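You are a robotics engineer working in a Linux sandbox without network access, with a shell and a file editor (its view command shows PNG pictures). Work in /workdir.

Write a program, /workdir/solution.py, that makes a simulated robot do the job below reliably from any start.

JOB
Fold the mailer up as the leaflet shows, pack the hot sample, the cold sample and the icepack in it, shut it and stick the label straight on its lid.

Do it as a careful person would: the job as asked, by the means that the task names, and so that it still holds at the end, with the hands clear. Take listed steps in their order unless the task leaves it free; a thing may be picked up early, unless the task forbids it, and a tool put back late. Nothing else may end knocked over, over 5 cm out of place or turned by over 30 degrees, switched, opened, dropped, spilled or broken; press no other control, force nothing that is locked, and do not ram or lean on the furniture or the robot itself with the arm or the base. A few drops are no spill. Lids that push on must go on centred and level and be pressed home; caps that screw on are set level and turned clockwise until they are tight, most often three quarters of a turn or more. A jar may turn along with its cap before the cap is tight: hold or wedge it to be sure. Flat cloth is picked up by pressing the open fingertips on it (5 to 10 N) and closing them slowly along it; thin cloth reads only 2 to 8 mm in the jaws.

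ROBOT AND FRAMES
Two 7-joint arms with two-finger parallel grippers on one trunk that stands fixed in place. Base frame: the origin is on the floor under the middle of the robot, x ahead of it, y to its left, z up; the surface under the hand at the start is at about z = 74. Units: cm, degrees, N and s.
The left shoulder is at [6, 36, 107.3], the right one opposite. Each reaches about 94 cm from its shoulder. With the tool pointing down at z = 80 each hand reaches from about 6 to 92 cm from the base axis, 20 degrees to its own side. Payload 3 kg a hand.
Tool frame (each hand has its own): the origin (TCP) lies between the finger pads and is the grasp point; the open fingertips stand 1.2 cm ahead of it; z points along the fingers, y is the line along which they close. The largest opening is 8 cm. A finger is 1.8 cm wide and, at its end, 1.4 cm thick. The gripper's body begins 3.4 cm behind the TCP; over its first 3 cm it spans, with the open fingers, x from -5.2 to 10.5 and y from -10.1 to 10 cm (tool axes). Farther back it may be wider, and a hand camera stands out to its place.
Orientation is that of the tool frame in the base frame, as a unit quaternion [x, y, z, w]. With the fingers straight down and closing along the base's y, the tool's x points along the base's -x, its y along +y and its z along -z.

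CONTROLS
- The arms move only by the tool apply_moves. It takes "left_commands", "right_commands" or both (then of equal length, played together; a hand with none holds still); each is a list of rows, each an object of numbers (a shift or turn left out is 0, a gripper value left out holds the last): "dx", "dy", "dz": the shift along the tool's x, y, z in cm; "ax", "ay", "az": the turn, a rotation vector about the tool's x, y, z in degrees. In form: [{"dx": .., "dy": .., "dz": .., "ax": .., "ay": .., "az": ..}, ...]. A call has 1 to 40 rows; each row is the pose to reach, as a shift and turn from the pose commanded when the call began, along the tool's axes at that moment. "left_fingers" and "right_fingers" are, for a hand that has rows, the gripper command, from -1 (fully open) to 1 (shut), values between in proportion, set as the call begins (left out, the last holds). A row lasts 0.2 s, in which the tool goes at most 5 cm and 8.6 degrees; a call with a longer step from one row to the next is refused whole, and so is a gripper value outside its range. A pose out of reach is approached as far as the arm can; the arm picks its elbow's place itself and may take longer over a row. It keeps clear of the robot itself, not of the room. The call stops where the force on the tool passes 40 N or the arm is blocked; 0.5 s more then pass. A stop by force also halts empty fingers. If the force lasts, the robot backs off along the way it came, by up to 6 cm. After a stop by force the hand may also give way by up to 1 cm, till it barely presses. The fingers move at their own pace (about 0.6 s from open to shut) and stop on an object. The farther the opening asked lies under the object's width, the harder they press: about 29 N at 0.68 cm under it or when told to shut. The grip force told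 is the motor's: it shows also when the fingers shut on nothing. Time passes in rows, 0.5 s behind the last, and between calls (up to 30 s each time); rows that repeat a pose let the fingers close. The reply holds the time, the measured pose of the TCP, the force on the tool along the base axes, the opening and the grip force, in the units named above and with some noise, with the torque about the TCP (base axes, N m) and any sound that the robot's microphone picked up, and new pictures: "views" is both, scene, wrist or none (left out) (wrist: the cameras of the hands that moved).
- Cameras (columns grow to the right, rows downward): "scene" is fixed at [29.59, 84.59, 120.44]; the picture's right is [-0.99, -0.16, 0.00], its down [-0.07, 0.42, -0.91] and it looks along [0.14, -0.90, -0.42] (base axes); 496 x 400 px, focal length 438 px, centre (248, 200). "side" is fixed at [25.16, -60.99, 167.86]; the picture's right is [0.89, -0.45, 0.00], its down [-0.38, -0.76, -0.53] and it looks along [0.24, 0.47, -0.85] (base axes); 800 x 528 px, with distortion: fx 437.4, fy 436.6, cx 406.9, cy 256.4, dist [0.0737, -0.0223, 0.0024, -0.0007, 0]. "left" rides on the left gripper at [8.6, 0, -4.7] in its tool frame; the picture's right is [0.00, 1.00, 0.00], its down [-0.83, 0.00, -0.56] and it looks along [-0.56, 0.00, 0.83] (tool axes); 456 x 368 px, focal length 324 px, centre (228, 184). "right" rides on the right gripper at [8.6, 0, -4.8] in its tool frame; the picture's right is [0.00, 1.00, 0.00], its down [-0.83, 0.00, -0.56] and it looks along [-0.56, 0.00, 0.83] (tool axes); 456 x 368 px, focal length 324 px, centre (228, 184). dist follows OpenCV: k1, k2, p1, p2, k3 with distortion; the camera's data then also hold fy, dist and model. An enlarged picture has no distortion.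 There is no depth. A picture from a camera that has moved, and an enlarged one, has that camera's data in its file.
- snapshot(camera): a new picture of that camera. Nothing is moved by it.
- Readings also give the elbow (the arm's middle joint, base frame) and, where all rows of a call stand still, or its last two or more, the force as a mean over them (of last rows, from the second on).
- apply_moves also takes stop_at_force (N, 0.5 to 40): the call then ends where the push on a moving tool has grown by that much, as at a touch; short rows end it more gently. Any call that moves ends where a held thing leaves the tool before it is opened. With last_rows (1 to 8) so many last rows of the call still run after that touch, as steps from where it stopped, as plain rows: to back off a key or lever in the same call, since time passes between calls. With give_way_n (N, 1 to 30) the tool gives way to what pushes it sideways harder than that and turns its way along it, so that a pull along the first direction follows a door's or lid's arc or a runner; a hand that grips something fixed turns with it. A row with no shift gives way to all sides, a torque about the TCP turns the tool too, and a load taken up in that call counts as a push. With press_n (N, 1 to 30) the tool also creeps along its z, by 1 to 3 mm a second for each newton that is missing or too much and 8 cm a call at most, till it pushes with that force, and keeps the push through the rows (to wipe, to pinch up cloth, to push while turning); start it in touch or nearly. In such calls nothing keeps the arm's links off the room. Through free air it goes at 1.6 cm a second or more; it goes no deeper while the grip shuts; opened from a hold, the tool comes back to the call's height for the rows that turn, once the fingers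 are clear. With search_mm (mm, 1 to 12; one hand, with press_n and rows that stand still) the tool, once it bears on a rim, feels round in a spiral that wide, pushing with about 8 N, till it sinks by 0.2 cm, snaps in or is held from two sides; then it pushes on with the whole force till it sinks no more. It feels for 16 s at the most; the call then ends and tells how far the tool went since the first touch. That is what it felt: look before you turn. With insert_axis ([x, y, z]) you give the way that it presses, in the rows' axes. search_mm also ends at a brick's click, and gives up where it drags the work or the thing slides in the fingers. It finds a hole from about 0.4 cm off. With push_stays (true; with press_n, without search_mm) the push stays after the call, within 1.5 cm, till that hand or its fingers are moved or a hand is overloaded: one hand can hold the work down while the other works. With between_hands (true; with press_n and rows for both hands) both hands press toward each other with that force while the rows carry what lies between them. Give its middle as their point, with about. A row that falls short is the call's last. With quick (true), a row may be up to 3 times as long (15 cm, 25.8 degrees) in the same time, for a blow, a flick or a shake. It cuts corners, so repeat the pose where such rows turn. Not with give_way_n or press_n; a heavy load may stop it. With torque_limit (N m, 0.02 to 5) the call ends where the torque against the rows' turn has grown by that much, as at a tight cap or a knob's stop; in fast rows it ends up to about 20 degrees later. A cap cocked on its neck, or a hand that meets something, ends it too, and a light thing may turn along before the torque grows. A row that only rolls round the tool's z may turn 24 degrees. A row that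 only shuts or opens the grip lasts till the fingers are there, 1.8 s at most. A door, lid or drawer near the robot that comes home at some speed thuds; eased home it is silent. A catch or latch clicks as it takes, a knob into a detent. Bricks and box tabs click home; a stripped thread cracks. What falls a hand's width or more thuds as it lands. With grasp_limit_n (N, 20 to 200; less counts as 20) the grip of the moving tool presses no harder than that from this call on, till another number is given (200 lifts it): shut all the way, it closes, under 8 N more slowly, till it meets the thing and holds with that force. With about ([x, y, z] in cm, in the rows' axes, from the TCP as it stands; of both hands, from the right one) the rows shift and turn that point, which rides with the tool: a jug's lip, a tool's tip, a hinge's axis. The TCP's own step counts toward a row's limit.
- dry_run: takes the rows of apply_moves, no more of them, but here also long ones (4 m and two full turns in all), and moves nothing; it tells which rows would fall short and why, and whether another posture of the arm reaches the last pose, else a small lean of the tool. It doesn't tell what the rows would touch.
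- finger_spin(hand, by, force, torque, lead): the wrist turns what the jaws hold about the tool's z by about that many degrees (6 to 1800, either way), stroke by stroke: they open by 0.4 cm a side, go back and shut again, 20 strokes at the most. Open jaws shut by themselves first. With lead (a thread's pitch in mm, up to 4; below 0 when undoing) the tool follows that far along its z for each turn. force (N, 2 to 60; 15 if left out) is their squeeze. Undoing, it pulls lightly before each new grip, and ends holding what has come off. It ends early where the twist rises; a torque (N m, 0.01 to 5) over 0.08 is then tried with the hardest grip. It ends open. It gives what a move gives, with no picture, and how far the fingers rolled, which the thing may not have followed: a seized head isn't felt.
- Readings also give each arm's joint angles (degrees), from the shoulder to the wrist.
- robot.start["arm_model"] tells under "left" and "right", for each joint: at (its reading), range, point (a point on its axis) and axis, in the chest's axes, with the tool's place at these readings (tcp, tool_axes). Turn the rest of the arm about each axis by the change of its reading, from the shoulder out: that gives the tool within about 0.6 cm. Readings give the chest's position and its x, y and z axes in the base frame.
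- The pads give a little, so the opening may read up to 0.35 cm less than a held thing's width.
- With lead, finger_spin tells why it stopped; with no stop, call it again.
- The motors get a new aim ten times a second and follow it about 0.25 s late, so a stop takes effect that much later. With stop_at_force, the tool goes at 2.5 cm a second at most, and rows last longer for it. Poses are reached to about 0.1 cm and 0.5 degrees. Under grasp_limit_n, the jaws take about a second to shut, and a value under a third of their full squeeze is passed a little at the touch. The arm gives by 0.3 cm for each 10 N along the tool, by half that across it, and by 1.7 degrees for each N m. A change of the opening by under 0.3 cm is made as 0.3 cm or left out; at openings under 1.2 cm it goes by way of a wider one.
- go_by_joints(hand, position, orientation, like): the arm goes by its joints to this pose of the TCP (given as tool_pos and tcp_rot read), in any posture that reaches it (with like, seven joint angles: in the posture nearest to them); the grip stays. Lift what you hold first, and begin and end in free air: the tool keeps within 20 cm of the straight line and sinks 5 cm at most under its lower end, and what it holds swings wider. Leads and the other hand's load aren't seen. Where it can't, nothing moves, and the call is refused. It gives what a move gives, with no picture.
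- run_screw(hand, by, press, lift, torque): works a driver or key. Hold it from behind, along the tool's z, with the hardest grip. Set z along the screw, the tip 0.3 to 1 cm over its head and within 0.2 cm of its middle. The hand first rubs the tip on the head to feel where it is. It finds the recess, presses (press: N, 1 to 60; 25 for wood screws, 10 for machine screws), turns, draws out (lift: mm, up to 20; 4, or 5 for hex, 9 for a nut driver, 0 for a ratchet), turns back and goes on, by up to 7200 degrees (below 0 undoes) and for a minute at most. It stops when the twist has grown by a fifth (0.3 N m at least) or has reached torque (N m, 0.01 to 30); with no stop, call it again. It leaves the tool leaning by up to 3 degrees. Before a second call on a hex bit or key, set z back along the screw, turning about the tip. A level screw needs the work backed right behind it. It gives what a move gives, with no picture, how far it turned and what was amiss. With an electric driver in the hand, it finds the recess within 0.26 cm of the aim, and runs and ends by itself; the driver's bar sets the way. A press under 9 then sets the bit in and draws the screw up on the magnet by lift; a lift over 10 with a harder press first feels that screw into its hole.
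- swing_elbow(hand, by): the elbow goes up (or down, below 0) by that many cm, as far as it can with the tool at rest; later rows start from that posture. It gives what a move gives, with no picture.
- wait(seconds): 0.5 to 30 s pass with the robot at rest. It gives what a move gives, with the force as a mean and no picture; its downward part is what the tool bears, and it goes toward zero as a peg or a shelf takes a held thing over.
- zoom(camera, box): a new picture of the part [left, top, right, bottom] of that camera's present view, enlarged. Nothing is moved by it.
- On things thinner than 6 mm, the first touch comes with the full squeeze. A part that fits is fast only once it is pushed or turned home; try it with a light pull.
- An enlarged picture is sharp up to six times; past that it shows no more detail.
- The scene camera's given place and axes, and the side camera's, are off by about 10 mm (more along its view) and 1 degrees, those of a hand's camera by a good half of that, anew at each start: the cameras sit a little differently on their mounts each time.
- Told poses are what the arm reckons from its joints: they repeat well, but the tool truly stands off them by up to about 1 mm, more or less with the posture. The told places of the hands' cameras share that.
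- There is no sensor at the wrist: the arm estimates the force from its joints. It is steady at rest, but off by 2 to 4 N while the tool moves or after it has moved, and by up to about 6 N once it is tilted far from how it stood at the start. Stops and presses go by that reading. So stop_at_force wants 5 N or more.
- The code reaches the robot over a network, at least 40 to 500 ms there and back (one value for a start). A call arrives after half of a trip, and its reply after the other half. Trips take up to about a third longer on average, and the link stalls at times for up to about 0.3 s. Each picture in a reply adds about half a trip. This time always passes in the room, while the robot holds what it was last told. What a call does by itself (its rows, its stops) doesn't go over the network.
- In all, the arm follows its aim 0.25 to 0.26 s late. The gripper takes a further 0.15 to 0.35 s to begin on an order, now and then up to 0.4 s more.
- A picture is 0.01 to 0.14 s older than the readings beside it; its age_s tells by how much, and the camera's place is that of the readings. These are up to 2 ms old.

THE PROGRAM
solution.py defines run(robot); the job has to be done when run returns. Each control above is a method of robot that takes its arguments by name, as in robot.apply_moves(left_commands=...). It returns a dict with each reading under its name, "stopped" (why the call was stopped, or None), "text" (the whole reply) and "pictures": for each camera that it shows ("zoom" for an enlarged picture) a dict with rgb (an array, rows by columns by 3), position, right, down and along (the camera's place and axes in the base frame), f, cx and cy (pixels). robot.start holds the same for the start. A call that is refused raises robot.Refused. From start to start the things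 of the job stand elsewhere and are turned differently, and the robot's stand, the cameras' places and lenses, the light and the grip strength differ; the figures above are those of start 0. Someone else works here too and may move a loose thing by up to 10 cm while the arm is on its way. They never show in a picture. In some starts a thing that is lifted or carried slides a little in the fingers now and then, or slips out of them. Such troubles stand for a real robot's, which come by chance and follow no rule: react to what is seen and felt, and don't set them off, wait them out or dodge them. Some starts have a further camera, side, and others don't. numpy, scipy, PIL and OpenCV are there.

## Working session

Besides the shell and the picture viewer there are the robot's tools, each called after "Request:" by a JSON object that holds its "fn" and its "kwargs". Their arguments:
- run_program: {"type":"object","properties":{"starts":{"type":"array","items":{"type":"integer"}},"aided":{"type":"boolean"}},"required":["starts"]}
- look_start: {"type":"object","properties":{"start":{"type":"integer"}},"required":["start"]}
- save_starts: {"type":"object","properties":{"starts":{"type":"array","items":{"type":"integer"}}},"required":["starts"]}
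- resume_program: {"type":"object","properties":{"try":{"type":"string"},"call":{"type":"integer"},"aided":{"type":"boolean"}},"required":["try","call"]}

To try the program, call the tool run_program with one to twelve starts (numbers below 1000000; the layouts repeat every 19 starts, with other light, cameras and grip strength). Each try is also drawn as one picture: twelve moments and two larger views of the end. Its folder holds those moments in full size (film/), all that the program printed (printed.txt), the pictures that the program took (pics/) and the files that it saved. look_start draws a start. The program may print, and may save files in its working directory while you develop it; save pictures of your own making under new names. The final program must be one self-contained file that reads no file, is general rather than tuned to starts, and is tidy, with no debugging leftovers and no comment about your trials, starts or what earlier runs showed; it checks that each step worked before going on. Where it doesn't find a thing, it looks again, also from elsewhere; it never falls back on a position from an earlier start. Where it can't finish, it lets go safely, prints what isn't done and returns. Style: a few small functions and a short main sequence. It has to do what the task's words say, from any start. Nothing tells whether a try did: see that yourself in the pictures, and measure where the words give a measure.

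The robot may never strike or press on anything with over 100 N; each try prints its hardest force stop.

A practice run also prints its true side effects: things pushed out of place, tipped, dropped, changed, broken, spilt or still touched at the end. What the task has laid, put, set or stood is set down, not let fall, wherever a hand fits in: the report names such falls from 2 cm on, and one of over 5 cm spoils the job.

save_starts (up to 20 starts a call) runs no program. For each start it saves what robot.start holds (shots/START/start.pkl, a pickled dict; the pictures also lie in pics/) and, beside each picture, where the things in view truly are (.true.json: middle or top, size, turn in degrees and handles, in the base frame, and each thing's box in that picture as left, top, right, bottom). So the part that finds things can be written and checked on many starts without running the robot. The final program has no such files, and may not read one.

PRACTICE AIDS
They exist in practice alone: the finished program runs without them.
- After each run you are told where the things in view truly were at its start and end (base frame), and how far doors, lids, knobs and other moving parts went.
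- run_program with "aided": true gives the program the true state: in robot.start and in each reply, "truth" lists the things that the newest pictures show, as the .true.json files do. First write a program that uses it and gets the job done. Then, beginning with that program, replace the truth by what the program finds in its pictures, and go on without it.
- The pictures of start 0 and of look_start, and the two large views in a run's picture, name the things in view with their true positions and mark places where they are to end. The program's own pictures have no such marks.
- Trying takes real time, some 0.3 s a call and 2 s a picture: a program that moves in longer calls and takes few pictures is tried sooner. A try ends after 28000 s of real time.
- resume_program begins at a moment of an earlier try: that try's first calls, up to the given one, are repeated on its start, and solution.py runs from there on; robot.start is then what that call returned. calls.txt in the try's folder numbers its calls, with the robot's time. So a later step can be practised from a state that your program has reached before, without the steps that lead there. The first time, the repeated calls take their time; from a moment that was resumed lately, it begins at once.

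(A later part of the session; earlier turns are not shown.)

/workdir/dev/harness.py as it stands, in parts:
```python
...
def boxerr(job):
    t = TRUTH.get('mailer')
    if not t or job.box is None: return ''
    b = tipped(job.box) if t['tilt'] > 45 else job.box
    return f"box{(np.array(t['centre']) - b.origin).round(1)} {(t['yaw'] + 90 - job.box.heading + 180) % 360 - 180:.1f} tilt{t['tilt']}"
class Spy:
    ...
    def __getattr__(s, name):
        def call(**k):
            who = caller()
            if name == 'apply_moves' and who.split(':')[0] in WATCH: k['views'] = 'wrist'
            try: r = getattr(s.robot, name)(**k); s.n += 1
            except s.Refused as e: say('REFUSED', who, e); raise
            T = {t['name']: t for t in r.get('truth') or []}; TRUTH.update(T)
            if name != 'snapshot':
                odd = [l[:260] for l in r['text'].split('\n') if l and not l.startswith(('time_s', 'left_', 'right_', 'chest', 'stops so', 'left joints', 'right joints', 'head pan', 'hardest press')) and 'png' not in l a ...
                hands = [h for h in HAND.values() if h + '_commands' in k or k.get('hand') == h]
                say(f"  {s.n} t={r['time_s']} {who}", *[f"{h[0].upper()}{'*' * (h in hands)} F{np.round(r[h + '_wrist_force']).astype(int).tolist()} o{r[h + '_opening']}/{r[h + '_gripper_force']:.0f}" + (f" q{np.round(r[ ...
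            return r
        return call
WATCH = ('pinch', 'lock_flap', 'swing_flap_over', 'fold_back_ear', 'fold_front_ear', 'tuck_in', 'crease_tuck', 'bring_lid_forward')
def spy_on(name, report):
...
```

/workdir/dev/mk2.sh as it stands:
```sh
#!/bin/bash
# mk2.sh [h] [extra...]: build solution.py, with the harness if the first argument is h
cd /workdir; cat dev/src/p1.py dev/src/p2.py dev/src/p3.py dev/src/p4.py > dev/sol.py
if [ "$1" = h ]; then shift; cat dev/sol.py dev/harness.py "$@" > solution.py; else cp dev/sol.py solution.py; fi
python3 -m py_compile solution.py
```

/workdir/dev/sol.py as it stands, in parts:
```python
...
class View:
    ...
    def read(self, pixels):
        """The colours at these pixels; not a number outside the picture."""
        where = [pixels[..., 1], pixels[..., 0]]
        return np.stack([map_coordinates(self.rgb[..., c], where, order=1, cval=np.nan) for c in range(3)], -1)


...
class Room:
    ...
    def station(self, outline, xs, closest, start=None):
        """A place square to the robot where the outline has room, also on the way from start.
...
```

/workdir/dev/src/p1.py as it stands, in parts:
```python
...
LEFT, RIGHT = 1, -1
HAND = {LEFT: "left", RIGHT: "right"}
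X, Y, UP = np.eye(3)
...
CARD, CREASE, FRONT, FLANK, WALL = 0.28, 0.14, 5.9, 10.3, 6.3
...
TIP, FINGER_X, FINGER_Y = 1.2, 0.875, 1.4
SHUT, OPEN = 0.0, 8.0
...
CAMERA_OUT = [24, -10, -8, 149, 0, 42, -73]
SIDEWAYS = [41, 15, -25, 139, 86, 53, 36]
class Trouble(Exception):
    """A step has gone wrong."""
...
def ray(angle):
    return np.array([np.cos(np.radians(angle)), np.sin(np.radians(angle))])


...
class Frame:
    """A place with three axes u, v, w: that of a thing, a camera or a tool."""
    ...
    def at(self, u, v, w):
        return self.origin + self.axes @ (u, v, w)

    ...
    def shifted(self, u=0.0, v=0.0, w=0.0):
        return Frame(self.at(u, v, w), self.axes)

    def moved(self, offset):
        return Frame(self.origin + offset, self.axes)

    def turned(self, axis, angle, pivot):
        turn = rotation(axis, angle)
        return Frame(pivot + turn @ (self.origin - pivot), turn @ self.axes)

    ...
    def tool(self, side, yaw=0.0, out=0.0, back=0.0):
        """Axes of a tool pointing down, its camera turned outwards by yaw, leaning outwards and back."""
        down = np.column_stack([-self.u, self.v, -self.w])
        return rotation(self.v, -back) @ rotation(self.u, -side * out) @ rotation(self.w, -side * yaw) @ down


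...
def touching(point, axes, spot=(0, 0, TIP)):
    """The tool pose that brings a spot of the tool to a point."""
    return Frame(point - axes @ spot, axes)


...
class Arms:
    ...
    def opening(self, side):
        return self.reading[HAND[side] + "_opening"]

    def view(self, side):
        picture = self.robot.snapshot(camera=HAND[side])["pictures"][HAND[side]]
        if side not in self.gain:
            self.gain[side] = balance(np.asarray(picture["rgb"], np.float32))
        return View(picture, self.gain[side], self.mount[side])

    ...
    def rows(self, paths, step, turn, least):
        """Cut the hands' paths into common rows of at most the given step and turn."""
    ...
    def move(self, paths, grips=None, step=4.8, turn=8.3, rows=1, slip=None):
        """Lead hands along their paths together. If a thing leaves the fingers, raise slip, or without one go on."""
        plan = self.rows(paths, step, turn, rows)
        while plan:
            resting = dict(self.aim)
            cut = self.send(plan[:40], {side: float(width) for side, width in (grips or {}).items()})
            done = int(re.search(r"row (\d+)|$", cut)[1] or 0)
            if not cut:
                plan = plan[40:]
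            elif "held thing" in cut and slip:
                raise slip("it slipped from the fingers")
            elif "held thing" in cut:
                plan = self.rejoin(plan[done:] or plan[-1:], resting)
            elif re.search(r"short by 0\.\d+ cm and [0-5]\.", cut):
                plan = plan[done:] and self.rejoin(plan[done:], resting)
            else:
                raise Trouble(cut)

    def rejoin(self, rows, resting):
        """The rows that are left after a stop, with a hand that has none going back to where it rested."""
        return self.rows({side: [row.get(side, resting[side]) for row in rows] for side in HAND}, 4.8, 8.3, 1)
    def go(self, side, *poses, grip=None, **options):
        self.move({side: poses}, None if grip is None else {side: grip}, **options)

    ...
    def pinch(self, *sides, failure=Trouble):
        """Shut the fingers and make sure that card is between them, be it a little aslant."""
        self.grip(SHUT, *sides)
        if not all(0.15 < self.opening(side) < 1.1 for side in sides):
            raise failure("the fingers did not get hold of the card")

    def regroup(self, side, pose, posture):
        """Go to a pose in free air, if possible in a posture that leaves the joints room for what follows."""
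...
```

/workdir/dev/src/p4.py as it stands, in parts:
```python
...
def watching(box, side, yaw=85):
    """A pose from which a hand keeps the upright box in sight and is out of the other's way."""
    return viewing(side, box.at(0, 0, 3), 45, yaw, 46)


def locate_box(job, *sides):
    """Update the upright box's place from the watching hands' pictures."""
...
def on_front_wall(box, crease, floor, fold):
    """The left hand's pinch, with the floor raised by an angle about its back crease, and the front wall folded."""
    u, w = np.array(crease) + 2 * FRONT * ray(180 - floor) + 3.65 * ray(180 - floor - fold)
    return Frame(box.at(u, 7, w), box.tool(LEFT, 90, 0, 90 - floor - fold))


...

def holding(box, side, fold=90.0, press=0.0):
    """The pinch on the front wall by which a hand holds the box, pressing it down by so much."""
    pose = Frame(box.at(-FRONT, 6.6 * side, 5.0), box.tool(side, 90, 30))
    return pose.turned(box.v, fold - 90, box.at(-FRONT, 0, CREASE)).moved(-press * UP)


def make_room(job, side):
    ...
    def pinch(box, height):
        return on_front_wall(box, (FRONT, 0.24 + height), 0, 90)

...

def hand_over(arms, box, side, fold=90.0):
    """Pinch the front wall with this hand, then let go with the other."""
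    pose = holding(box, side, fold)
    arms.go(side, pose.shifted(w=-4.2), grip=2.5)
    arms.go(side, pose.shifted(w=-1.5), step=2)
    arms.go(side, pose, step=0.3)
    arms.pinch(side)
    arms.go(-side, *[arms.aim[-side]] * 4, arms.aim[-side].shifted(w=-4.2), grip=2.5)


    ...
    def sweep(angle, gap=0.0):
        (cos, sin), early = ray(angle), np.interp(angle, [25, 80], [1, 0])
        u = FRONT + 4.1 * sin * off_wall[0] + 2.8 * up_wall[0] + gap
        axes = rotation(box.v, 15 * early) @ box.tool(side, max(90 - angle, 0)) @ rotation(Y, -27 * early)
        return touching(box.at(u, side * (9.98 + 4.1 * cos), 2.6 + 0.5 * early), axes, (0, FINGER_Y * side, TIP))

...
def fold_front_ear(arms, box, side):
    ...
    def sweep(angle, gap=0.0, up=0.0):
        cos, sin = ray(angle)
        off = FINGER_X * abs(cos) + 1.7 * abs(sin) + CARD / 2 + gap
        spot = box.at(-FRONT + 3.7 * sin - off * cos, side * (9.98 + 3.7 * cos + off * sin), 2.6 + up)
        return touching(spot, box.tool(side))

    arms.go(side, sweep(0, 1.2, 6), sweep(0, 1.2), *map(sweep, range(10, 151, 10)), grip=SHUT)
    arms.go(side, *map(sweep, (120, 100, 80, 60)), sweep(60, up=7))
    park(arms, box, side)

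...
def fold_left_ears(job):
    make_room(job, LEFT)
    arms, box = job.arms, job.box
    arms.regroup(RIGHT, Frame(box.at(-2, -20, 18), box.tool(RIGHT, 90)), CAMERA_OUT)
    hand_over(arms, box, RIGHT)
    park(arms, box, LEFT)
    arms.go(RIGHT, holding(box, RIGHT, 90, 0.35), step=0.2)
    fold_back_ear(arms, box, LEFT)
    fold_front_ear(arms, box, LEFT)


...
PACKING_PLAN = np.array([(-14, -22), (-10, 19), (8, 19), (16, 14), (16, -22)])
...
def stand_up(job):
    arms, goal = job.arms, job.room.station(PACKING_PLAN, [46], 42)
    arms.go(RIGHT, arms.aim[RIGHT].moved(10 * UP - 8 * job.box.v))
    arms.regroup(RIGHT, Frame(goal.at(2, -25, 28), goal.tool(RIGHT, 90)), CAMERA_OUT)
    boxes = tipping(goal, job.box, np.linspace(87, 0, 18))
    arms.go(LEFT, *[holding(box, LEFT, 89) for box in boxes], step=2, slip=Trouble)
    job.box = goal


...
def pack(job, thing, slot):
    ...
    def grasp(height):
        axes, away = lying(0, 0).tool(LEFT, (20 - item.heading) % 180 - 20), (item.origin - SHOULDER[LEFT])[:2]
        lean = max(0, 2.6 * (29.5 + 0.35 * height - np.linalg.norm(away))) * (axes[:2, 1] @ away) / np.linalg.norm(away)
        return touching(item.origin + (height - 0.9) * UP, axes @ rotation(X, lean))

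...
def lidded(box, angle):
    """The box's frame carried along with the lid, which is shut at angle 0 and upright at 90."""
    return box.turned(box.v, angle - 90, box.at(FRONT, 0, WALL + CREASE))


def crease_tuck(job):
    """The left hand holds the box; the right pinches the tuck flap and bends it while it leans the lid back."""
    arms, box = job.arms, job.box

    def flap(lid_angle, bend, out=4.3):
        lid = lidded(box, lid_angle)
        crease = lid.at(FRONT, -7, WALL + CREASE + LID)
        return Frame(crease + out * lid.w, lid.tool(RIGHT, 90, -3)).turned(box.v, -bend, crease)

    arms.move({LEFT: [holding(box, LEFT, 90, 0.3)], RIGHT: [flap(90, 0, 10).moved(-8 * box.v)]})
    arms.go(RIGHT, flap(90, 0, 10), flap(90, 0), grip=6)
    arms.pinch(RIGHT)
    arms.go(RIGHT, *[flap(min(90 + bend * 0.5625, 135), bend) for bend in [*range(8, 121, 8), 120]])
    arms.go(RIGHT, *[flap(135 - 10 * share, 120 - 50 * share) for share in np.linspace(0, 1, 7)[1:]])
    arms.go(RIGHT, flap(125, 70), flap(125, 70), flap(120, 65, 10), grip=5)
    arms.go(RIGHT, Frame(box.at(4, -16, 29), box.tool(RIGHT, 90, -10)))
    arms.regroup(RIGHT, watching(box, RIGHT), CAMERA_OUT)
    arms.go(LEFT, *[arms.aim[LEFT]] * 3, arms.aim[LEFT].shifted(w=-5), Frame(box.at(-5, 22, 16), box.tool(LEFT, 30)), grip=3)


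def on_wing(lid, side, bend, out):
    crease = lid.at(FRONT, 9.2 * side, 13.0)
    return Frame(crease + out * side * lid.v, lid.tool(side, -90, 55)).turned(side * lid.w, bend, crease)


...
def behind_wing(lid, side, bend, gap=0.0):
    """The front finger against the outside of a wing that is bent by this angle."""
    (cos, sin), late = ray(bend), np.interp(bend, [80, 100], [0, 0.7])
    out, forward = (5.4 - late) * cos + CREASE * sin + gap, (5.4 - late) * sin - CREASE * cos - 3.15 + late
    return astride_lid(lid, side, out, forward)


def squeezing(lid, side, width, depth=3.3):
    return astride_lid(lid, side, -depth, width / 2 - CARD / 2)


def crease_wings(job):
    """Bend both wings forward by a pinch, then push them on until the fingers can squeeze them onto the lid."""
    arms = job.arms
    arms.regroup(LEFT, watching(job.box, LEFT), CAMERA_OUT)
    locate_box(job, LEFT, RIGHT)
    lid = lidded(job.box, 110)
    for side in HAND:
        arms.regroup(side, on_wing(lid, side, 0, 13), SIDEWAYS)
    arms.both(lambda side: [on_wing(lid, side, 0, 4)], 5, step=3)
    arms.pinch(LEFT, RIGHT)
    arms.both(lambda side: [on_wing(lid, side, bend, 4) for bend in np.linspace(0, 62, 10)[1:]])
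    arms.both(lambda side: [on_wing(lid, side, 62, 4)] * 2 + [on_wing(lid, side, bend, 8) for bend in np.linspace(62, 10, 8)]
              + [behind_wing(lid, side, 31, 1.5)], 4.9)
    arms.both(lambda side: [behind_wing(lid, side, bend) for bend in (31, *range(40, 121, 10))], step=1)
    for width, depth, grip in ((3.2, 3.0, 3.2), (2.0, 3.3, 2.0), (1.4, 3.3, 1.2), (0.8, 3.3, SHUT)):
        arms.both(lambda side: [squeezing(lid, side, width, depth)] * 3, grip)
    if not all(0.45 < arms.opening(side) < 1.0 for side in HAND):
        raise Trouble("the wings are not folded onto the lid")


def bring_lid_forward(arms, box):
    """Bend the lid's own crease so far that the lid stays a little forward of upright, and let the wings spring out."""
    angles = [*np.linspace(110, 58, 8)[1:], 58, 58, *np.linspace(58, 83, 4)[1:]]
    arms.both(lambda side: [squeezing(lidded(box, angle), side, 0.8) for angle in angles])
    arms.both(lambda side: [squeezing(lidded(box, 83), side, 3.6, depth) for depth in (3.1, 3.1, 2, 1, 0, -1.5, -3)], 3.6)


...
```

```bash
cd /workdir; cp -r dev/src dev/src_097; python3 - <<'E'
import re
p='dev/src/p4.py'; s=open(p).read()
def rep(a,b):
    global s
    assert s.count(a)==1,(s.count(a),a)
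    s=s.replace(a,b)
# ears
rep('''def holding(box, side, fold=90.0, press=0.0):
    """The pinch on the front wall by which a hand holds the box, pressing it down by so much."""
    pose = Frame(box.at(-FRONT, 6.6 * side, 5.0), box.tool(side, 90, 30))
    return pose.turned(box.v, fold - 90, box.at(-FRONT, 0, CREASE)).moved(-press * UP)
''','''EAR_FOLD = 84  # With the front wall leaning out, its ears swing clear of the slots in the floor.


def with_front_wall(box, fold):
    """The box's frame carried along with the front wall, which is upright at fold 90."""
    return box.turned(box.v, fold - 90, box.at(-FRONT, 0, CREASE))


def holding(box, side, fold=90.0, press=0.0):
    """The pinch on the front wall by which a hand holds the box, pressing it down by so much."""
    wall = with_front_wall(box, fold)
    return Frame(wall.at(-FRONT, 6.6 * side, 5.0) - press * UP, wall.tool(side, 90, 30))
''')
rep("return on_front_wall(box, (FRONT, 0.24 + height), 0, 90)","return on_front_wall(box, (FRONT, 0.24 + height), 0, EAR_FOLD)")
rep('''def hand_over(arms, box, side, fold=90.0):
    """Pinch the front wall with this hand, then let go with the other."""
    pose = holding(box, side, fold)
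    arms.go(side, pose.shifted(w=-4.2), grip=2.5)
    arms.go(side, pose.shifted(w=-1.5), step=2)
    arms.go(side, pose, step=0.3)
    arms.pinch(side)
    arms.go(-side, *[arms.aim[-side]] * 4, arms.aim[-side].shifted(w=-4.2), grip=2.5)
''','''def take_hold(arms, side, pose):
    arms.go(side, pose.shifted(w=-4.2), grip=2.5)
    arms.go(side, pose.shifted(w=-1.5), step=2)
    arms.go(side, pose, step=0.3)
    arms.pinch(side)


def let_go(arms, side, *way_out):
    arms.go(side, *[arms.aim[side]] * 4, arms.aim[side].shifted(w=-4.2), *way_out, grip=2.5)


def hand_over(arms, box, side, fold):
    """Pinch the front wall with this hand, then let go with the other."""
    take_hold(arms, side, holding(box, side, fold))
    let_go(arms, -side)
''')
rep('''        cos, sin = ray(angle)
        off = FINGER_X * abs(cos) + 1.7 * abs(sin) + CARD / 2 + gap
        spot = box.at(-FRONT + 3.7 * sin - off * cos, side * (9.98 + 3.7 * cos + off * sin), 2.6 + up)
        return touching(spot, box.tool(side))

    arms.go(side, sweep(0, 1.2, 6), sweep(0, 1.2), *map(sweep, range(10, 151, 10)), grip=SHUT)
''','''        cos, sin = ray(angle)
        out, off = 3.7 + 1.5 * max(cos, 0), FINGER_X * abs(cos) + 1.7 * abs(sin) + CARD / 2 + gap
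        spot = wall.at(-FRONT + out * sin - off * cos, side * (9.98 + out * cos + off * sin), 2.6 + up)
        return touching(spot, wall.tool(side))

    wall = with_front_wall(box, EAR_FOLD)
    arms.go(side, sweep(0, 1.5, 6), sweep(0, 1.5), *map(sweep, (0, 5, *range(10, 151, 10))), grip=SHUT)
''')
rep("hand_over(arms, box, RIGHT)\n","hand_over(arms, box, RIGHT, EAR_FOLD)\n")
rep("holding(box, RIGHT, 90, 0.35), step=0.2)","holding(box, RIGHT, EAR_FOLD, 0.35), step=0.2)")
# stand up
rep('''    arms, goal = job.arms, job.room.station(PACKING_PLAN, [46], 42)
''','''    """Set the box back on its floor, and take a fresh hold of it that is free of strain."""
    arms, goal = job.arms, job.room.station(PACKING_PLAN, [46], 42)
''')
rep('''    arms.go(LEFT, *[holding(box, LEFT, 89) for box in boxes], step=2, slip=Trouble)
    job.box = goal
''','''    arms.go(LEFT, *[holding(box, LEFT, 90, -0.5) for box in boxes], step=2, slip=Trouble)
    arms.grip(1.5, LEFT)
    arms.pinch(LEFT)
    job.box = goal
''')
rep("    arms.move({LEFT: [holding(box, LEFT, 90, 0.3)], RIGHT: [flap(90, 0, 10).moved(-8 * box.v)]})\n    arms.go(RIGHT, flap(90, 0, 10), flap(90, 0), grip=6)",
    "    arms.go(RIGHT, flap(90, 0, 10).moved(-8 * box.v), flap(90, 0, 10), flap(90, 0), grip=6)")
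rep("    arms.go(LEFT, *[arms.aim[LEFT]] * 3, arms.aim[LEFT].shifted(w=-5), Frame(box.at(-5, 22, 16), box.tool(LEFT, 30)), grip=3)",
    "    let_go(arms, LEFT, Frame(box.at(-5, 22, 16), box.tool(LEFT, 30)))")
rep("(height - 0.9) * UP","(height - 0.7) * UP")
a=s.index("def crease_wings(job):"); b=s.index("def bring_lid_forward")
s=s[:a]+'''def crease_wing(arms, lid, side):
    """Bend a wing forward by a pinch, then push it on until the fingers can squeeze it onto the lid."""
    arms.regroup(side, on_wing(lid, side, 0, 13), SIDEWAYS)
    arms.go(side, on_wing(lid, side, 0, 4), grip=5, step=3)
    arms.pinch(side)
    arms.go(side, *[on_wing(lid, side, bend, 4) for bend in np.linspace(0, 62, 10)[1:]])
    arms.go(side, *[on_wing(lid, side, 62, 4)] * 2, *[on_wing(lid, side, bend, 8) for bend in np.linspace(62, 10, 8)],
            behind_wing(lid, side, 31, 1.5), grip=4.9)
    arms.go(side, *[behind_wing(lid, side, bend) for bend in (31, *range(40, 121, 10))], step=1)
    for width, depth, grip in ((3.2, 3.0, 3.2), (2.0, 3.3, 2.0), (1.4, 3.3, 1.2), (0.8, 3.3, SHUT)):
        arms.go(side, *[squeezing(lid, side, width, depth)] * 3, grip=grip)
    if not 0.45 < arms.opening(side) < 1.0:
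        raise Trouble("a wing is not folded onto the lid")


def crease_wings(job):
    """While one hand creases a wing, the other holds the box: first by its front wall, then by the lid."""
    arms = job.arms
    arms.regroup(LEFT, watching(job.box, LEFT), CAMERA_OUT)
    locate_box(job, LEFT, RIGHT)
    take_hold(arms, LEFT, holding(job.box, LEFT, 90, -0.5))
    crease_wing(arms, lidded(job.box, 110), RIGHT)
    let_go(arms, LEFT, Frame(job.box.at(-5, 24, 16), job.box.tool(LEFT, 90, 30)))
    crease_wing(arms, lidded(job.box, 110), LEFT)


'''+s[b:]
open(p,'w').write(s)
p='dev/src/p1.py'; s=open(p).read()
rep('''        """Lead hands along their paths together. If a thing leaves the fingers, raise slip, or without one go on."""
        plan = self.rows(paths, step, turn, rows)
''','''        """Lead hands along their paths together. If a thing leaves the fingers, raise slip, or without one go on.

        A stop by force is passed over once, if it was only a jolt and the hands now bear little.
        """
        plan, jolted = self.rows(paths, step, turn, rows), False
''')
rep('''            else:
                raise Trouble(cut)

    def rejoin''','''            elif "force" in cut and not jolted and max(map(self.force, HAND)) < 15:
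                plan, jolted = self.rejoin(plan[max(done - 1, 0):] or plan[-1:], resting), True
            else:
                raise Trouble(cut)

    def rejoin''')
rep('''    def view(self, side):
        picture''','''    def force(self, side):
        return np.linalg.norm(self.reading[HAND[side] + "_wrist_force"])

    def view(self, side):
        picture''')
open(p,'w').write(s)
p='dev/harness.py'; s=open(p).read()
rep("boxerr(s.job) if 'mailer' in T else '', '!!'","boxerr(s.job) if 'mailer' in T else '', (f\"LAB{np.round(T['label']['centre'], 1).tolist()}/{T['label']['yaw']}/{T['label']['tilt']}\" if 'label' in T and '_label' in who else ''), '!!'")
rep("'crease_tuck', 'bring_lid_forward')","'crease_tuck', 'bring_lid_forward', 'peel_label', 'stick_label')")
open(p,'w').write(s)
E
dev/mk2.sh h; grep -h "passed its limit" runs/097_start*/log.txt | sed 's/.*!!//' | head -3; grep -h "stopped in" runs/097_start9/log.txt | tail -1 | sed 's/.*!!//'; bash dev/mockall.sh 2>&1 | tail -25
```

```text
['stopped in row 9 (right hand): the force on the tool passed its limit at 40 N (the readings are from after the stop); the commanded pose is now the measured one']
['stopped in row 6 (left hand): the force on the tool passed its limit at 40 N (the readings are from after the stop); the commanded pose is now the measured one']
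FAILED roll in the left side Trouble('stopped in row 6 (left hand): the force on the tool passed its limit at 40 N (the readings are from after the stop); the commanded pose is now the measured one') 
FAILED crease the tuck flap Trouble('stopped in row 3 (left hand): the force on the tool passed its limit at 40 N (the readings are from after the stop); the commanded pose is now the measured one') 
16: edge 23/23.0 [(32, 0.0), (42, 0.0), (42, 0.0), (32, -4.0), (46, 0.0)] t=455 calls=204 flapgap [9.  2.2 2.2 8.8] shovegap 4.6>5.5 | 5 jointR 1.6 swing_flap_over:799 q4 
0: edge 23/23.0 [(32, -1.0), (42, -5.0), (42, -5.0), (32, -3.5), (46, -0.5)] t=484 calls=205 flapgap [2.1 0.6 0.6 2.2] shovegap 0.3>1.3 | 2 jointR 1.3 fold_front_ear:722 q4; 5 jointR 1.8 swing_flap_over:799 q4; 10 jointL 1.7 pack:904 q4; 10 reachL -0.5 pack:898; 14 jointR 0.0 stick_label:1107 q7 
1: edge 33/33.0 [(42, -8.0), (40, -5.0), (42, -8.0), (35, -6.0), (46, -3.5)] t=467 calls=205 flapgap [1.5 0.5 1.  1.3] shovegap 4.0>0.6 | 1 reachL -0.9 raise_walls:639; 2 jointR 0.6 fold_front_ear:722 q4 
2: edge 23/23.0 [(32, -1.0), (42, -4.0), (42, -4.0), (32, -4.0), (46, 0.0)] t=484 calls=205 flapgap [1.9 1.3 1.3 3.9] shovegap 6.5>1.5 | 2 jointR 1.8 fold_front_ear:722 q4; 5 jointR 1.6 swing_flap_over:799 q4; 14 jointR 0.0 stick_label:1107 q7 
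3: edge 33/33.0 [(42, 0.0), (42, 2.0), (42, 0.0), (35, 0.0), (46, 0.0)] t=470 calls=205 flapgap [4.9 2.7 4.7 5.8] shovegap 2.6>2.3 |  
4: edge 23/23.0 [(32, -0.0), (42, 7.5), (42, 0.0), (32, -1.0), (46, 0.0)] t=477 calls=205 flapgap [11.9  1.7  8.9 12.1] shovegap 0.3>0.7 |  
5: edge 33/33.0 [(42, -3.0), (40, 0.0), (40, 0.0), (35, -2.5), (46, 0.0)] t=466 calls=205 flapgap [1.6 1.5 1.5 2.4] shovegap 1.4>0.5 |  
6: edge 33/33.0 [(42, -0.0), (42, 0.0), (42, 0.0), (35, 0.0), (46, 0.0)] t=467 calls=205 flapgap [5.4 5.3 5.3 5.4] shovegap 7.5>5.3 | 14 jointR 0.0 stick_label:1110 q7 
7: edge 28/28.0 [(37, 0.0), (42, 3.0), (42, 0.0), (35, 0.0), (46, 0.0)] t=480 calls=205 flapgap [9.5 3.2 5.6 7.5] shovegap 2.3>3.4 |  
8: edge 23/23.0 [(32, 0.0), (42, 2.0), (42, 0.0), (32, -4.0), (46, 0.0)] t=477 calls=205 flapgap [11.8  6.6  8.5 14.8] shovegap 6.5>7.3 | 5 jointR 1.6 swing_flap_over:799 q4; 14 jointR 0.0 stick_label:1110 q7 
9: edge 23/23.0 [(32, 0.0), (42, 1.5), (42, 0.0), (32, -4.0), (46, 0.0)] t=471 calls=205 flapgap [11.8  4.5  5.2 12.1] shovegap 3.8>4.5 | 5 jointR 1.6 swing_flap_over:799 q4 
10: edge 23/23.0 [(32, -0.0), (42, 3.5), (42, 0.0), (32, -1.5), (46, 0.0)] t=478 calls=205 flapgap [11.7  2.   5.5  9.7] shovegap 4.4>2.2 |  
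11: edge 33/33.0 [(42, 0.0), (42, 0.0), (42, 0.0), (35, 0.0), (46, 0.0)] t=472 calls=205 flapgap [11.8 11.6 11.6 12.9] shovegap 2.6>3.6 | 1 feeder 1.0 shove:576; 10 elbowL -0.6 pack:904 
12: edge 33/33.0 [(42, -6.0), (42, -6.0), (42, -6.0), (35, -4.5), (46, -4.5)] t=484 calls=205 flapgap [1.8 1.5 1.5 1.8] shovegap 5.5>1.2 | 2 jointR 0.9 fold_front_ear:722 q4; 14 jointR 0.0 stick_label:1110 q7 
13: edge 33/33.0 [(42, -1.0), (42, 0.0), (42, 0.0), (35, -3.0), (46, -3.0)] t=472 calls=205 flapgap [3.  1.8 1.8 3.2] shovegap 3.0>1.8 | 9 elbowL -0.3 pack:899 
14: edge 23/23.0 [(32, -2.5), (40, -6.5), (42, -8.5), (32, -4.0), (46, -6.5)] t=475 calls=205 flapgap [1.1 1.6 1.8 1.8] shovegap 0.7>1.1 | 2 jointR 0.1 fold_front_ear:722 q4; 5 jointR 1.6 swing_flap_over:799 q4 
15: edge 28/28.0 [(37, 0.0), (42, 5.0), (42, 0.0), (35, 0.0), (46, 0.0)] t=474 calls=205 flapgap [12.7  5.   8.5 10.4] shovegap 5.6>5.9 | 9 elbowL -4.1 pack:899; 10 elbowL -0.9 pack:899 
17: edge 33/33.0 [(42, -0.0), (42, -0.5), (42, -0.5), (35, -1.0), (46, -2.0)] t=479 calls=204 flapgap [2.1 1.8 1.8 2.4] shovegap 3.2>1.0 | 14 jointR 0.0 stick_label:1110 q7 
18: edge 33/33.0 [(42, -0.0), (42, 0.0), (42, 0.0), (35, 0.0), (46, 0.0)] t=466 calls=205 flapgap [6.5 6.4 6.4 7.5] shovegap 6.2>6.0 |  
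```

```bash
cd /workdir; sed -i 's/        return touching(spot, wall.tool(side))/        return touching(spot, box.tool(side))/' dev/src/p4.py; dev/mk2.sh h; grep -n -i "elbow" dev/mock.py | head; python3 dev/mock.py 14 12 | cut -c1-250
```

```text
72:        s.low('elbow',K['right'][2][3][1]+50,where); s.low('elbowL',54-K['left'][2][3][1],where)
118:LIM=dict(jointL=2,jointR=2,reachL=-0.3,reachR=-0.3,feeder=1.5,tray=0.8,leaflet=1.5,elbow=0,elbowL=0,hands=0.2,wrists=14.5,box=0.8,lid=1)
14: edge 23/23.0 [(32, -2.5), (40, -6.5), (42, -8.5), (32, -4.0), (46, -6.5)] t=475 calls=205 flapgap [1.1 1.6 1.8 1.8] shovegap 0.7>1.1 | 2 elbow -1.3 park:693; 2 jointR 0.0 fold_front_ear:722 q1; 2 reachR -3.4 fold_front_ear:722; 3 elbow -1.3 make_
12: edge 33/33.0 [(42, -6.0), (42, -6.0), (42, -6.0), (35, -4.5), (46, -4.5)] t=484 calls=205 flapgap [1.8 1.5 1.5 1.8] shovegap 5.5>1.2 | 2 reachR -0.5 fold_front_ear:722; 14 jointR 0.0 stick_label:1110 q7 
```

Request:
{"fn": "run_program", "kwargs": {"starts": [1,3,4,5,6,8,9,13,14,15,16,17], "aided": true}}

```text
start 1: the program ran to its end; ended at 66 s after 35 calls; force stops 0; side effects: sample box front is still touched; picture: runs/098_start1/film.png
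truly, at the start (base frame, cm): mailer middle [55.2, 0.8, 74.1], turned -144.0 degrees; hot sample middle [47.3, 24.8, 75.2], turned -53.0 degrees; mailer inside top [55.5, 0.5, 74.3], turned -144.0 degrees; cold sample middle [53.1, 29.5, 75.2], turned -50.0 degrees; icepack middle [58.8, 34.3, 75.2], turned -47.0 degrees; label middle [56.6, -38.3, 81.5], turned -110.0 degrees; mailer tuck flap middle [70.7, -20.7, 74.1], turned to -0.0 degrees (shut 90.0, open 0.0); mailer lid middle [65.7, -13.7, 74.1], turned to -0.0 degrees (shut 90.0, open 0.0); mailer right lid wing middle [56.4, -20.5, 74.1], turned to 0.0 degrees (shut 90.0, open 0.0); label feeder middle [59.8, -39.4, 77.7], turned -110.0 degrees; mailer back wall middle [60.5, -6.5, 74.1], turned to -0.0 degrees (shut 90.0, open 0.0); mailer left lid wing middle [75.1, -7.1, 74.1], turned to 0.0 degrees (shut 90.0, open 0.0); mailer right back ear middle [50.2, -13.8, 74.1], turned to 0.0 degrees (shut 90.0, open 0.0); sample tray middle [53.1, 29.5, 74.4], turned -50.0 degrees; mailer left back ear middle [70.7, 1.0, 74.1], turned to 0.0 degrees (shut 90.0, open 0.0); mailer left front ear middle [60.2, 15.4, 74.1], turned to -0.0 degrees (shut 90.0, open 0.0)
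truly, at the end (base frame, cm): mailer middle [51.0, -5.4, 78.7], turned -94.0 degrees; hot sample middle [44.1, 27.7, 75.2], turned -65.0 degrees; mailer inside top [50.8, -5.4, 78.3], turned -94.0 degrees; cold sample middle [50.7, 31.2, 75.2], turned -63.0 degrees; icepack middle [57.3, 34.7, 75.2], turned -60.0 degrees; label middle [56.6, -38.3, 81.5], turned -110.0 degrees; mailer left front ear middle [58.4, 6.7, 84.6], turned to 0.0 degrees (shut 90.0, open 0.0); mailer front wall middle [57.7, -5.9, 84.7], turned to 11.1 degrees (shut 90.0, open 0.0); mailer left lid wing middle [59.7, 5.6, 74.2], turned to 0.2 degrees (shut 90.0, open 0.0); mailer left outer wall middle [51.8, 8.1, 78.7], turned to -0.6 degrees (shut 90.0, open 0.0); mailer lid middle [58.9, -5.9, 74.1], turned to 3.0 degrees (shut 90.0, open 0.0); mailer left wall top middle [52.1, 11.5, 78.7], turned to -0.0 degrees (shut 90.0, open 0.0); mailer left back ear middle [50.7, 7.2, 74.3], turned to -0.2 degrees (shut 90.0, open 0.0); mailer back wall middle [50.0, -5.4, 74.3], turned to 131.4 degrees (shut 90.0, open 0.0); mailer tuck flap middle [67.4, -6.5, 74.2], turned to 0.0 degrees (shut 90.0, open 0.0); mailer left inner wall middle [52.3, 15.0, 78.8], turned to -0.0 degrees (shut 90.0, open 0.0)
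truly, parts that move: mailer tuck flap turns from 90 (shut) to 0 (open) degrees: -0 at the start, -0 to 1.2 on the way, 0 at the end; mailer lid turns from 90 (shut) to 0 (open) degrees: -0 at the start, -0 to 5.5 on the way, 3 at the end; mailer right lid wing turns from 90 (shut) to 0 (open) degrees: 0 at the start, 0 to 0.1 on the way, 0.1 at the end; mailer back wall turns from 90 (shut) to 0 (open) degrees: -0 at the start, -0 to 137.9 on the way, 131.4 at the end; mailer left lid wing turns from 90 (shut) to 0 (open) degrees: 0 at the start, 0 to 0.2 on the way, 0.2 at the end; mailer right back ear turns from 90 (shut) to 0 (open) degrees: 0 at the start, 0 to 0 on the way, 0 at the end; mailer left back ear turns from 90 (shut) to 0 (open) degrees: 0 at the start, -0.5 to 0 on the way, -0.2 at the end; mailer left front ear turns from 90 (shut) to 0 (open) degrees: -0 at the start, -0 to -0 on the way, 0 at the end
FAILED fold up the front and back walls Trouble('out of reach, approached as far as the arm can: row 1 (row 1: the arm is stretched; short by 1.0 cm and 2.0 degrees)')

start 3: the program ran to its end; ended at 293 s after 138 calls; force stops 0; side effects: none; picture: runs/098_start3/film.png
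truly, at the start (base frame, cm): mailer middle [50.0, 1.9, 74.1], turned -124.0 degrees; hot sample middle [54.6, 34.8, 75.2], turned 76.0 degrees; mailer inside top [50.3, 1.7, 74.3], turned -124.0 degrees; cold sample middle [47.2, 36.1, 75.2], turned 79.0 degrees; icepack middle [39.9, 37.5, 75.2], turned 82.0 degrees; label middle [58.4, -32.2, 81.5], turned -110.0 degrees; mailer right outer wall middle [42.5, -9.3, 74.1], turned to -0.0 degrees (shut 90.0, open 0.0); mailer right back ear middle [50.4, -13.5, 74.1], turned to 0.0 degrees (shut 90.0, open 0.0); mailer right wall top middle [40.6, -12.2, 74.1], turned to 0.0 degrees (shut 90.0, open 0.0); sample tray middle [47.2, 36.1, 74.4], turned 79.0 degrees; mailer back wall middle [57.5, -3.1, 74.1], turned to -0.0 degrees (shut 90.0, open 0.0); mailer right inner wall middle [38.7, -15.1, 74.1], turned to 0.0 degrees (shut 90.0, open 0.0); mailer right front ear middle [35.6, -3.6, 74.1], turned to -0.0 degrees (shut 90.0, open 0.0); mailer right lid wing middle [58.6, -17.6, 74.1], turned to 0.0 degrees (shut 90.0, open 0.0); mailer front wall middle [42.5, 6.9, 74.1], turned to 0.0 degrees (shut 90.0, open 0.0); mailer lid middle [64.9, -8.0, 74.1], turned to -0.0 degrees (shut 90.0, open 0.0)
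truly, at the end (base frame, cm): mailer middle [35.3, -0.6, 80.0], turned -82.0 degrees; hot sample middle [54.6, 34.8, 75.2], turned 76.0 degrees; mailer inside top [35.4, -0.6, 79.7], turned -82.0 degrees; cold sample middle [47.2, 36.1, 75.2], turned 79.0 degrees; icepack middle [39.9, 37.5, 75.2], turned 82.0 degrees; label middle [58.4, -32.2, 81.5], turned -110.0 degrees; mailer right front ear middle [39.6, -10.8, 83.6], turned to 75.4 degrees (shut 90.0, open 0.0); mailer left wall top middle [40.2, 10.2, 80.3], turned to 80.1 degrees (shut 90.0, open 0.0); mailer left front ear middle [36.8, 9.7, 83.5], turned to 89.5 degrees (shut 90.0, open 0.0); mailer right inner wall middle [42.0, -16.4, 80.2], turned to 1.3 degrees (shut 90.0, open 0.0); mailer front wall middle [38.1, -0.2, 86.1], turned to 88.8 degrees (shut 90.0, open 0.0); mailer left outer wall middle [37.0, 10.1, 80.2], turned to 89.6 degrees (shut 90.0, open 0.0); mailer right outer wall middle [37.5, -13.9, 80.1], turned to 6.5 degrees (shut 90.0, open 0.0); mailer right back ear middle [40.0, -10.9, 76.6], turned to 71.8 degrees (shut 90.0, open 0.0); mailer right lid wing middle [49.1, -10.3, 74.2], turned to 0.1 degrees (shut 90.0, open 0.0); mailer right wall top middle [38.6, -16.9, 80.1], turned to 82.4 degrees (shut 90.0, open 0.0)
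truly, parts that move: mailer right outer wall turns from 90 (shut) to 0 (open) degrees: -0 at the start, -1 to 25.6 on the way, 6.5 at the end; mailer right back ear turns from 90 (shut) to 0 (open) degrees: 0 at the start, 0 to 140 on the way, 71.8 at the end; mailer right wall top turns from 90 (shut) to 0 (open) degrees: 0 at the start, 0 to 138.6 on the way, 82.4 at the end; mailer back wall turns from 90 (shut) to 0 (open) degrees: -0 at the start, -0 to 138.1 on the way, 87.8 at the end; mailer right inner wall turns from 90 (shut) to 0 (open) degrees: 0 at the start, 0 to 10.5 on the way, 1.3 at the end; mailer right front ear turns from 90 (shut) to 0 (open) degrees: -0 at the start, -0 to 146.1 on the way, 75.4 at the end; mailer right lid wing turns from 90 (shut) to 0 (open) degrees: 0 at the start, -1.2 to 0.2 on the way, 0.1 at the end; mailer front wall turns from 90 (shut) to 0 (open) degrees: 0 at the start, 0 to 92.3 on the way, 88.8 at the end
FAILED roll in the right side Trouble("the side wall's tabs did not click home")

start 4: the program ran to its end; ended at 517 s after 237 calls; force stops 5, the hardest at 46 N; side effects: sample box right dust is still touched; sample box left dust is still touched; picture: runs/098_start4/film.png
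truly, at the start (base frame, cm): mailer middle [41.0, 8.3, 74.1], turned -61.0 degrees; hot sample middle [43.3, 41.9, 75.2], turned -109.0 degrees; mailer inside top [41.4, 8.5, 74.3], turned -61.0 degrees; cold sample middle [50.5, 39.8, 75.2], turned -106.0 degrees; icepack middle [57.7, 37.7, 75.2], turned -103.0 degrees; label middle [46.3, -32.1, 81.5], turned -100.0 degrees; mailer right wall top middle [49.2, -6.6, 74.1], turned to 0.0 degrees (shut 90.0, open 0.0); mailer right outer wall middle [47.5, -3.5, 74.1], turned to -0.0 degrees (shut 90.0, open 0.0); mailer right inner wall middle [50.8, -9.6, 74.1], turned to 0.0 degrees (shut 90.0, open 0.0); mailer right front ear middle [39.3, -7.0, 74.1], turned to -0.0 degrees (shut 90.0, open 0.0); mailer right back ear middle [54.9, 1.5, 74.1], turned to 0.0 degrees (shut 90.0, open 0.0); mailer front wall middle [33.1, 4.0, 74.1], turned to 0.0 degrees (shut 90.0, open 0.0); mailer back wall middle [49.0, 12.7, 74.1], turned to -0.0 degrees (shut 90.0, open 0.0); mailer right lid wing middle [62.4, 6.8, 74.1], turned to 0.0 degrees (shut 90.0, open 0.0); sample tray middle [50.5, 39.8, 74.4], turned -106.0 degrees; label feeder middle [49.5, -32.6, 77.7], turned -100.0 degrees
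truly, at the end (base frame, cm): mailer middle [46.9, -2.6, 74.1], turned -92.0 degrees; hot sample middle [46.5, -8.3, 75.1], turned -2.0 degrees; cold sample middle [46.8, -3.3, 75.1], turned -2.0 degrees; icepack middle [46.5, 2.3, 75.1], turned 0.0 degrees; label middle [46.3, -32.1, 81.5], turned -100.0 degrees; mailer right lid wing middle [53.4, -9.9, 86.3], turned to 153.1 degrees (shut 90.0, open 0.0); mailer left lid wing middle [53.0, 7.5, 86.6], turned to 62.2 degrees (shut 90.0, open 0.0); mailer lid middle [54.6, -2.8, 85.9], turned to -17.3 degrees (shut 90.0, open 0.0); mailer tuck flap middle [54.4, -2.8, 93.4], turned to 60.8 degrees (shut 90.0, open 0.0); mailer left wall top middle [47.2, 7.5, 80.5], turned to 80.7 degrees (shut 90.0, open 0.0); mailer right wall top middle [46.6, -12.6, 80.5], turned to 80.8 degrees (shut 90.0, open 0.0); mailer left back ear middle [50.5, 7.3, 77.2], turned to 89.5 degrees (shut 90.0, open 0.0); mailer left outer wall middle [47.2, 7.8, 77.3], turned to 89.6 degrees (shut 90.0, open 0.0); mailer left inner wall middle [47.2, 7.1, 77.5], turned to 98.6 degrees (shut 90.0, open 0.0); mailer back wall middle [52.8, -2.7, 77.3], turned to 89.5 degrees (shut 90.0, open 0.0); mailer right inner wall middle [46.6, -12.2, 77.5], turned to 98.5 degrees (shut 90.0, open 0.0)
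truly, parts that move: mailer right wall top turns from 90 (shut) to 0 (open) degrees: 0 at the start, 0 to 98.6 on the way, 80.8 at the end; mailer right outer wall turns from 90 (shut) to 0 (open) degrees: -0 at the start, -0.8 to 90.4 on the way, 89.6 at the end; mailer right inner wall turns from 90 (shut) to 0 (open) degrees: 0 at the start, 0 to 109.2 on the way, 98.5 at the end; mailer right front ear turns from 90 (shut) to 0 (open) degrees: -0 at the start, -0 to 146.7 on the way, 89.5 at the end; mailer right back ear turns from 90 (shut) to 0 (open) degrees: 0 at the start, 0 to 142.2 on the way, 89.5 at the end; mailer front wall turns from 90 (shut) to 0 (open) degrees: 0 at the start, 0 to 92.3 on the way, 90.1 at the end; mailer back wall turns from 90 (shut) to 0 (open) degrees: -0 at the start, -0 to 138.4 on the way, 89.5 at the end; mailer right lid wing turns from 90 (shut) to 0 (open) degrees: 0 at the start, -0.8 to 172 on the way, 153.1 at the end
missed pack the cold sample the fingers did not get hold of the cold sample
FAILED crease the wings Trouble('a wing is not folded onto the lid')

start 5: the program ran to its end; ended at 242 s after 130 calls; force stops 0; side effects: none; picture: runs/098_start5/film.png
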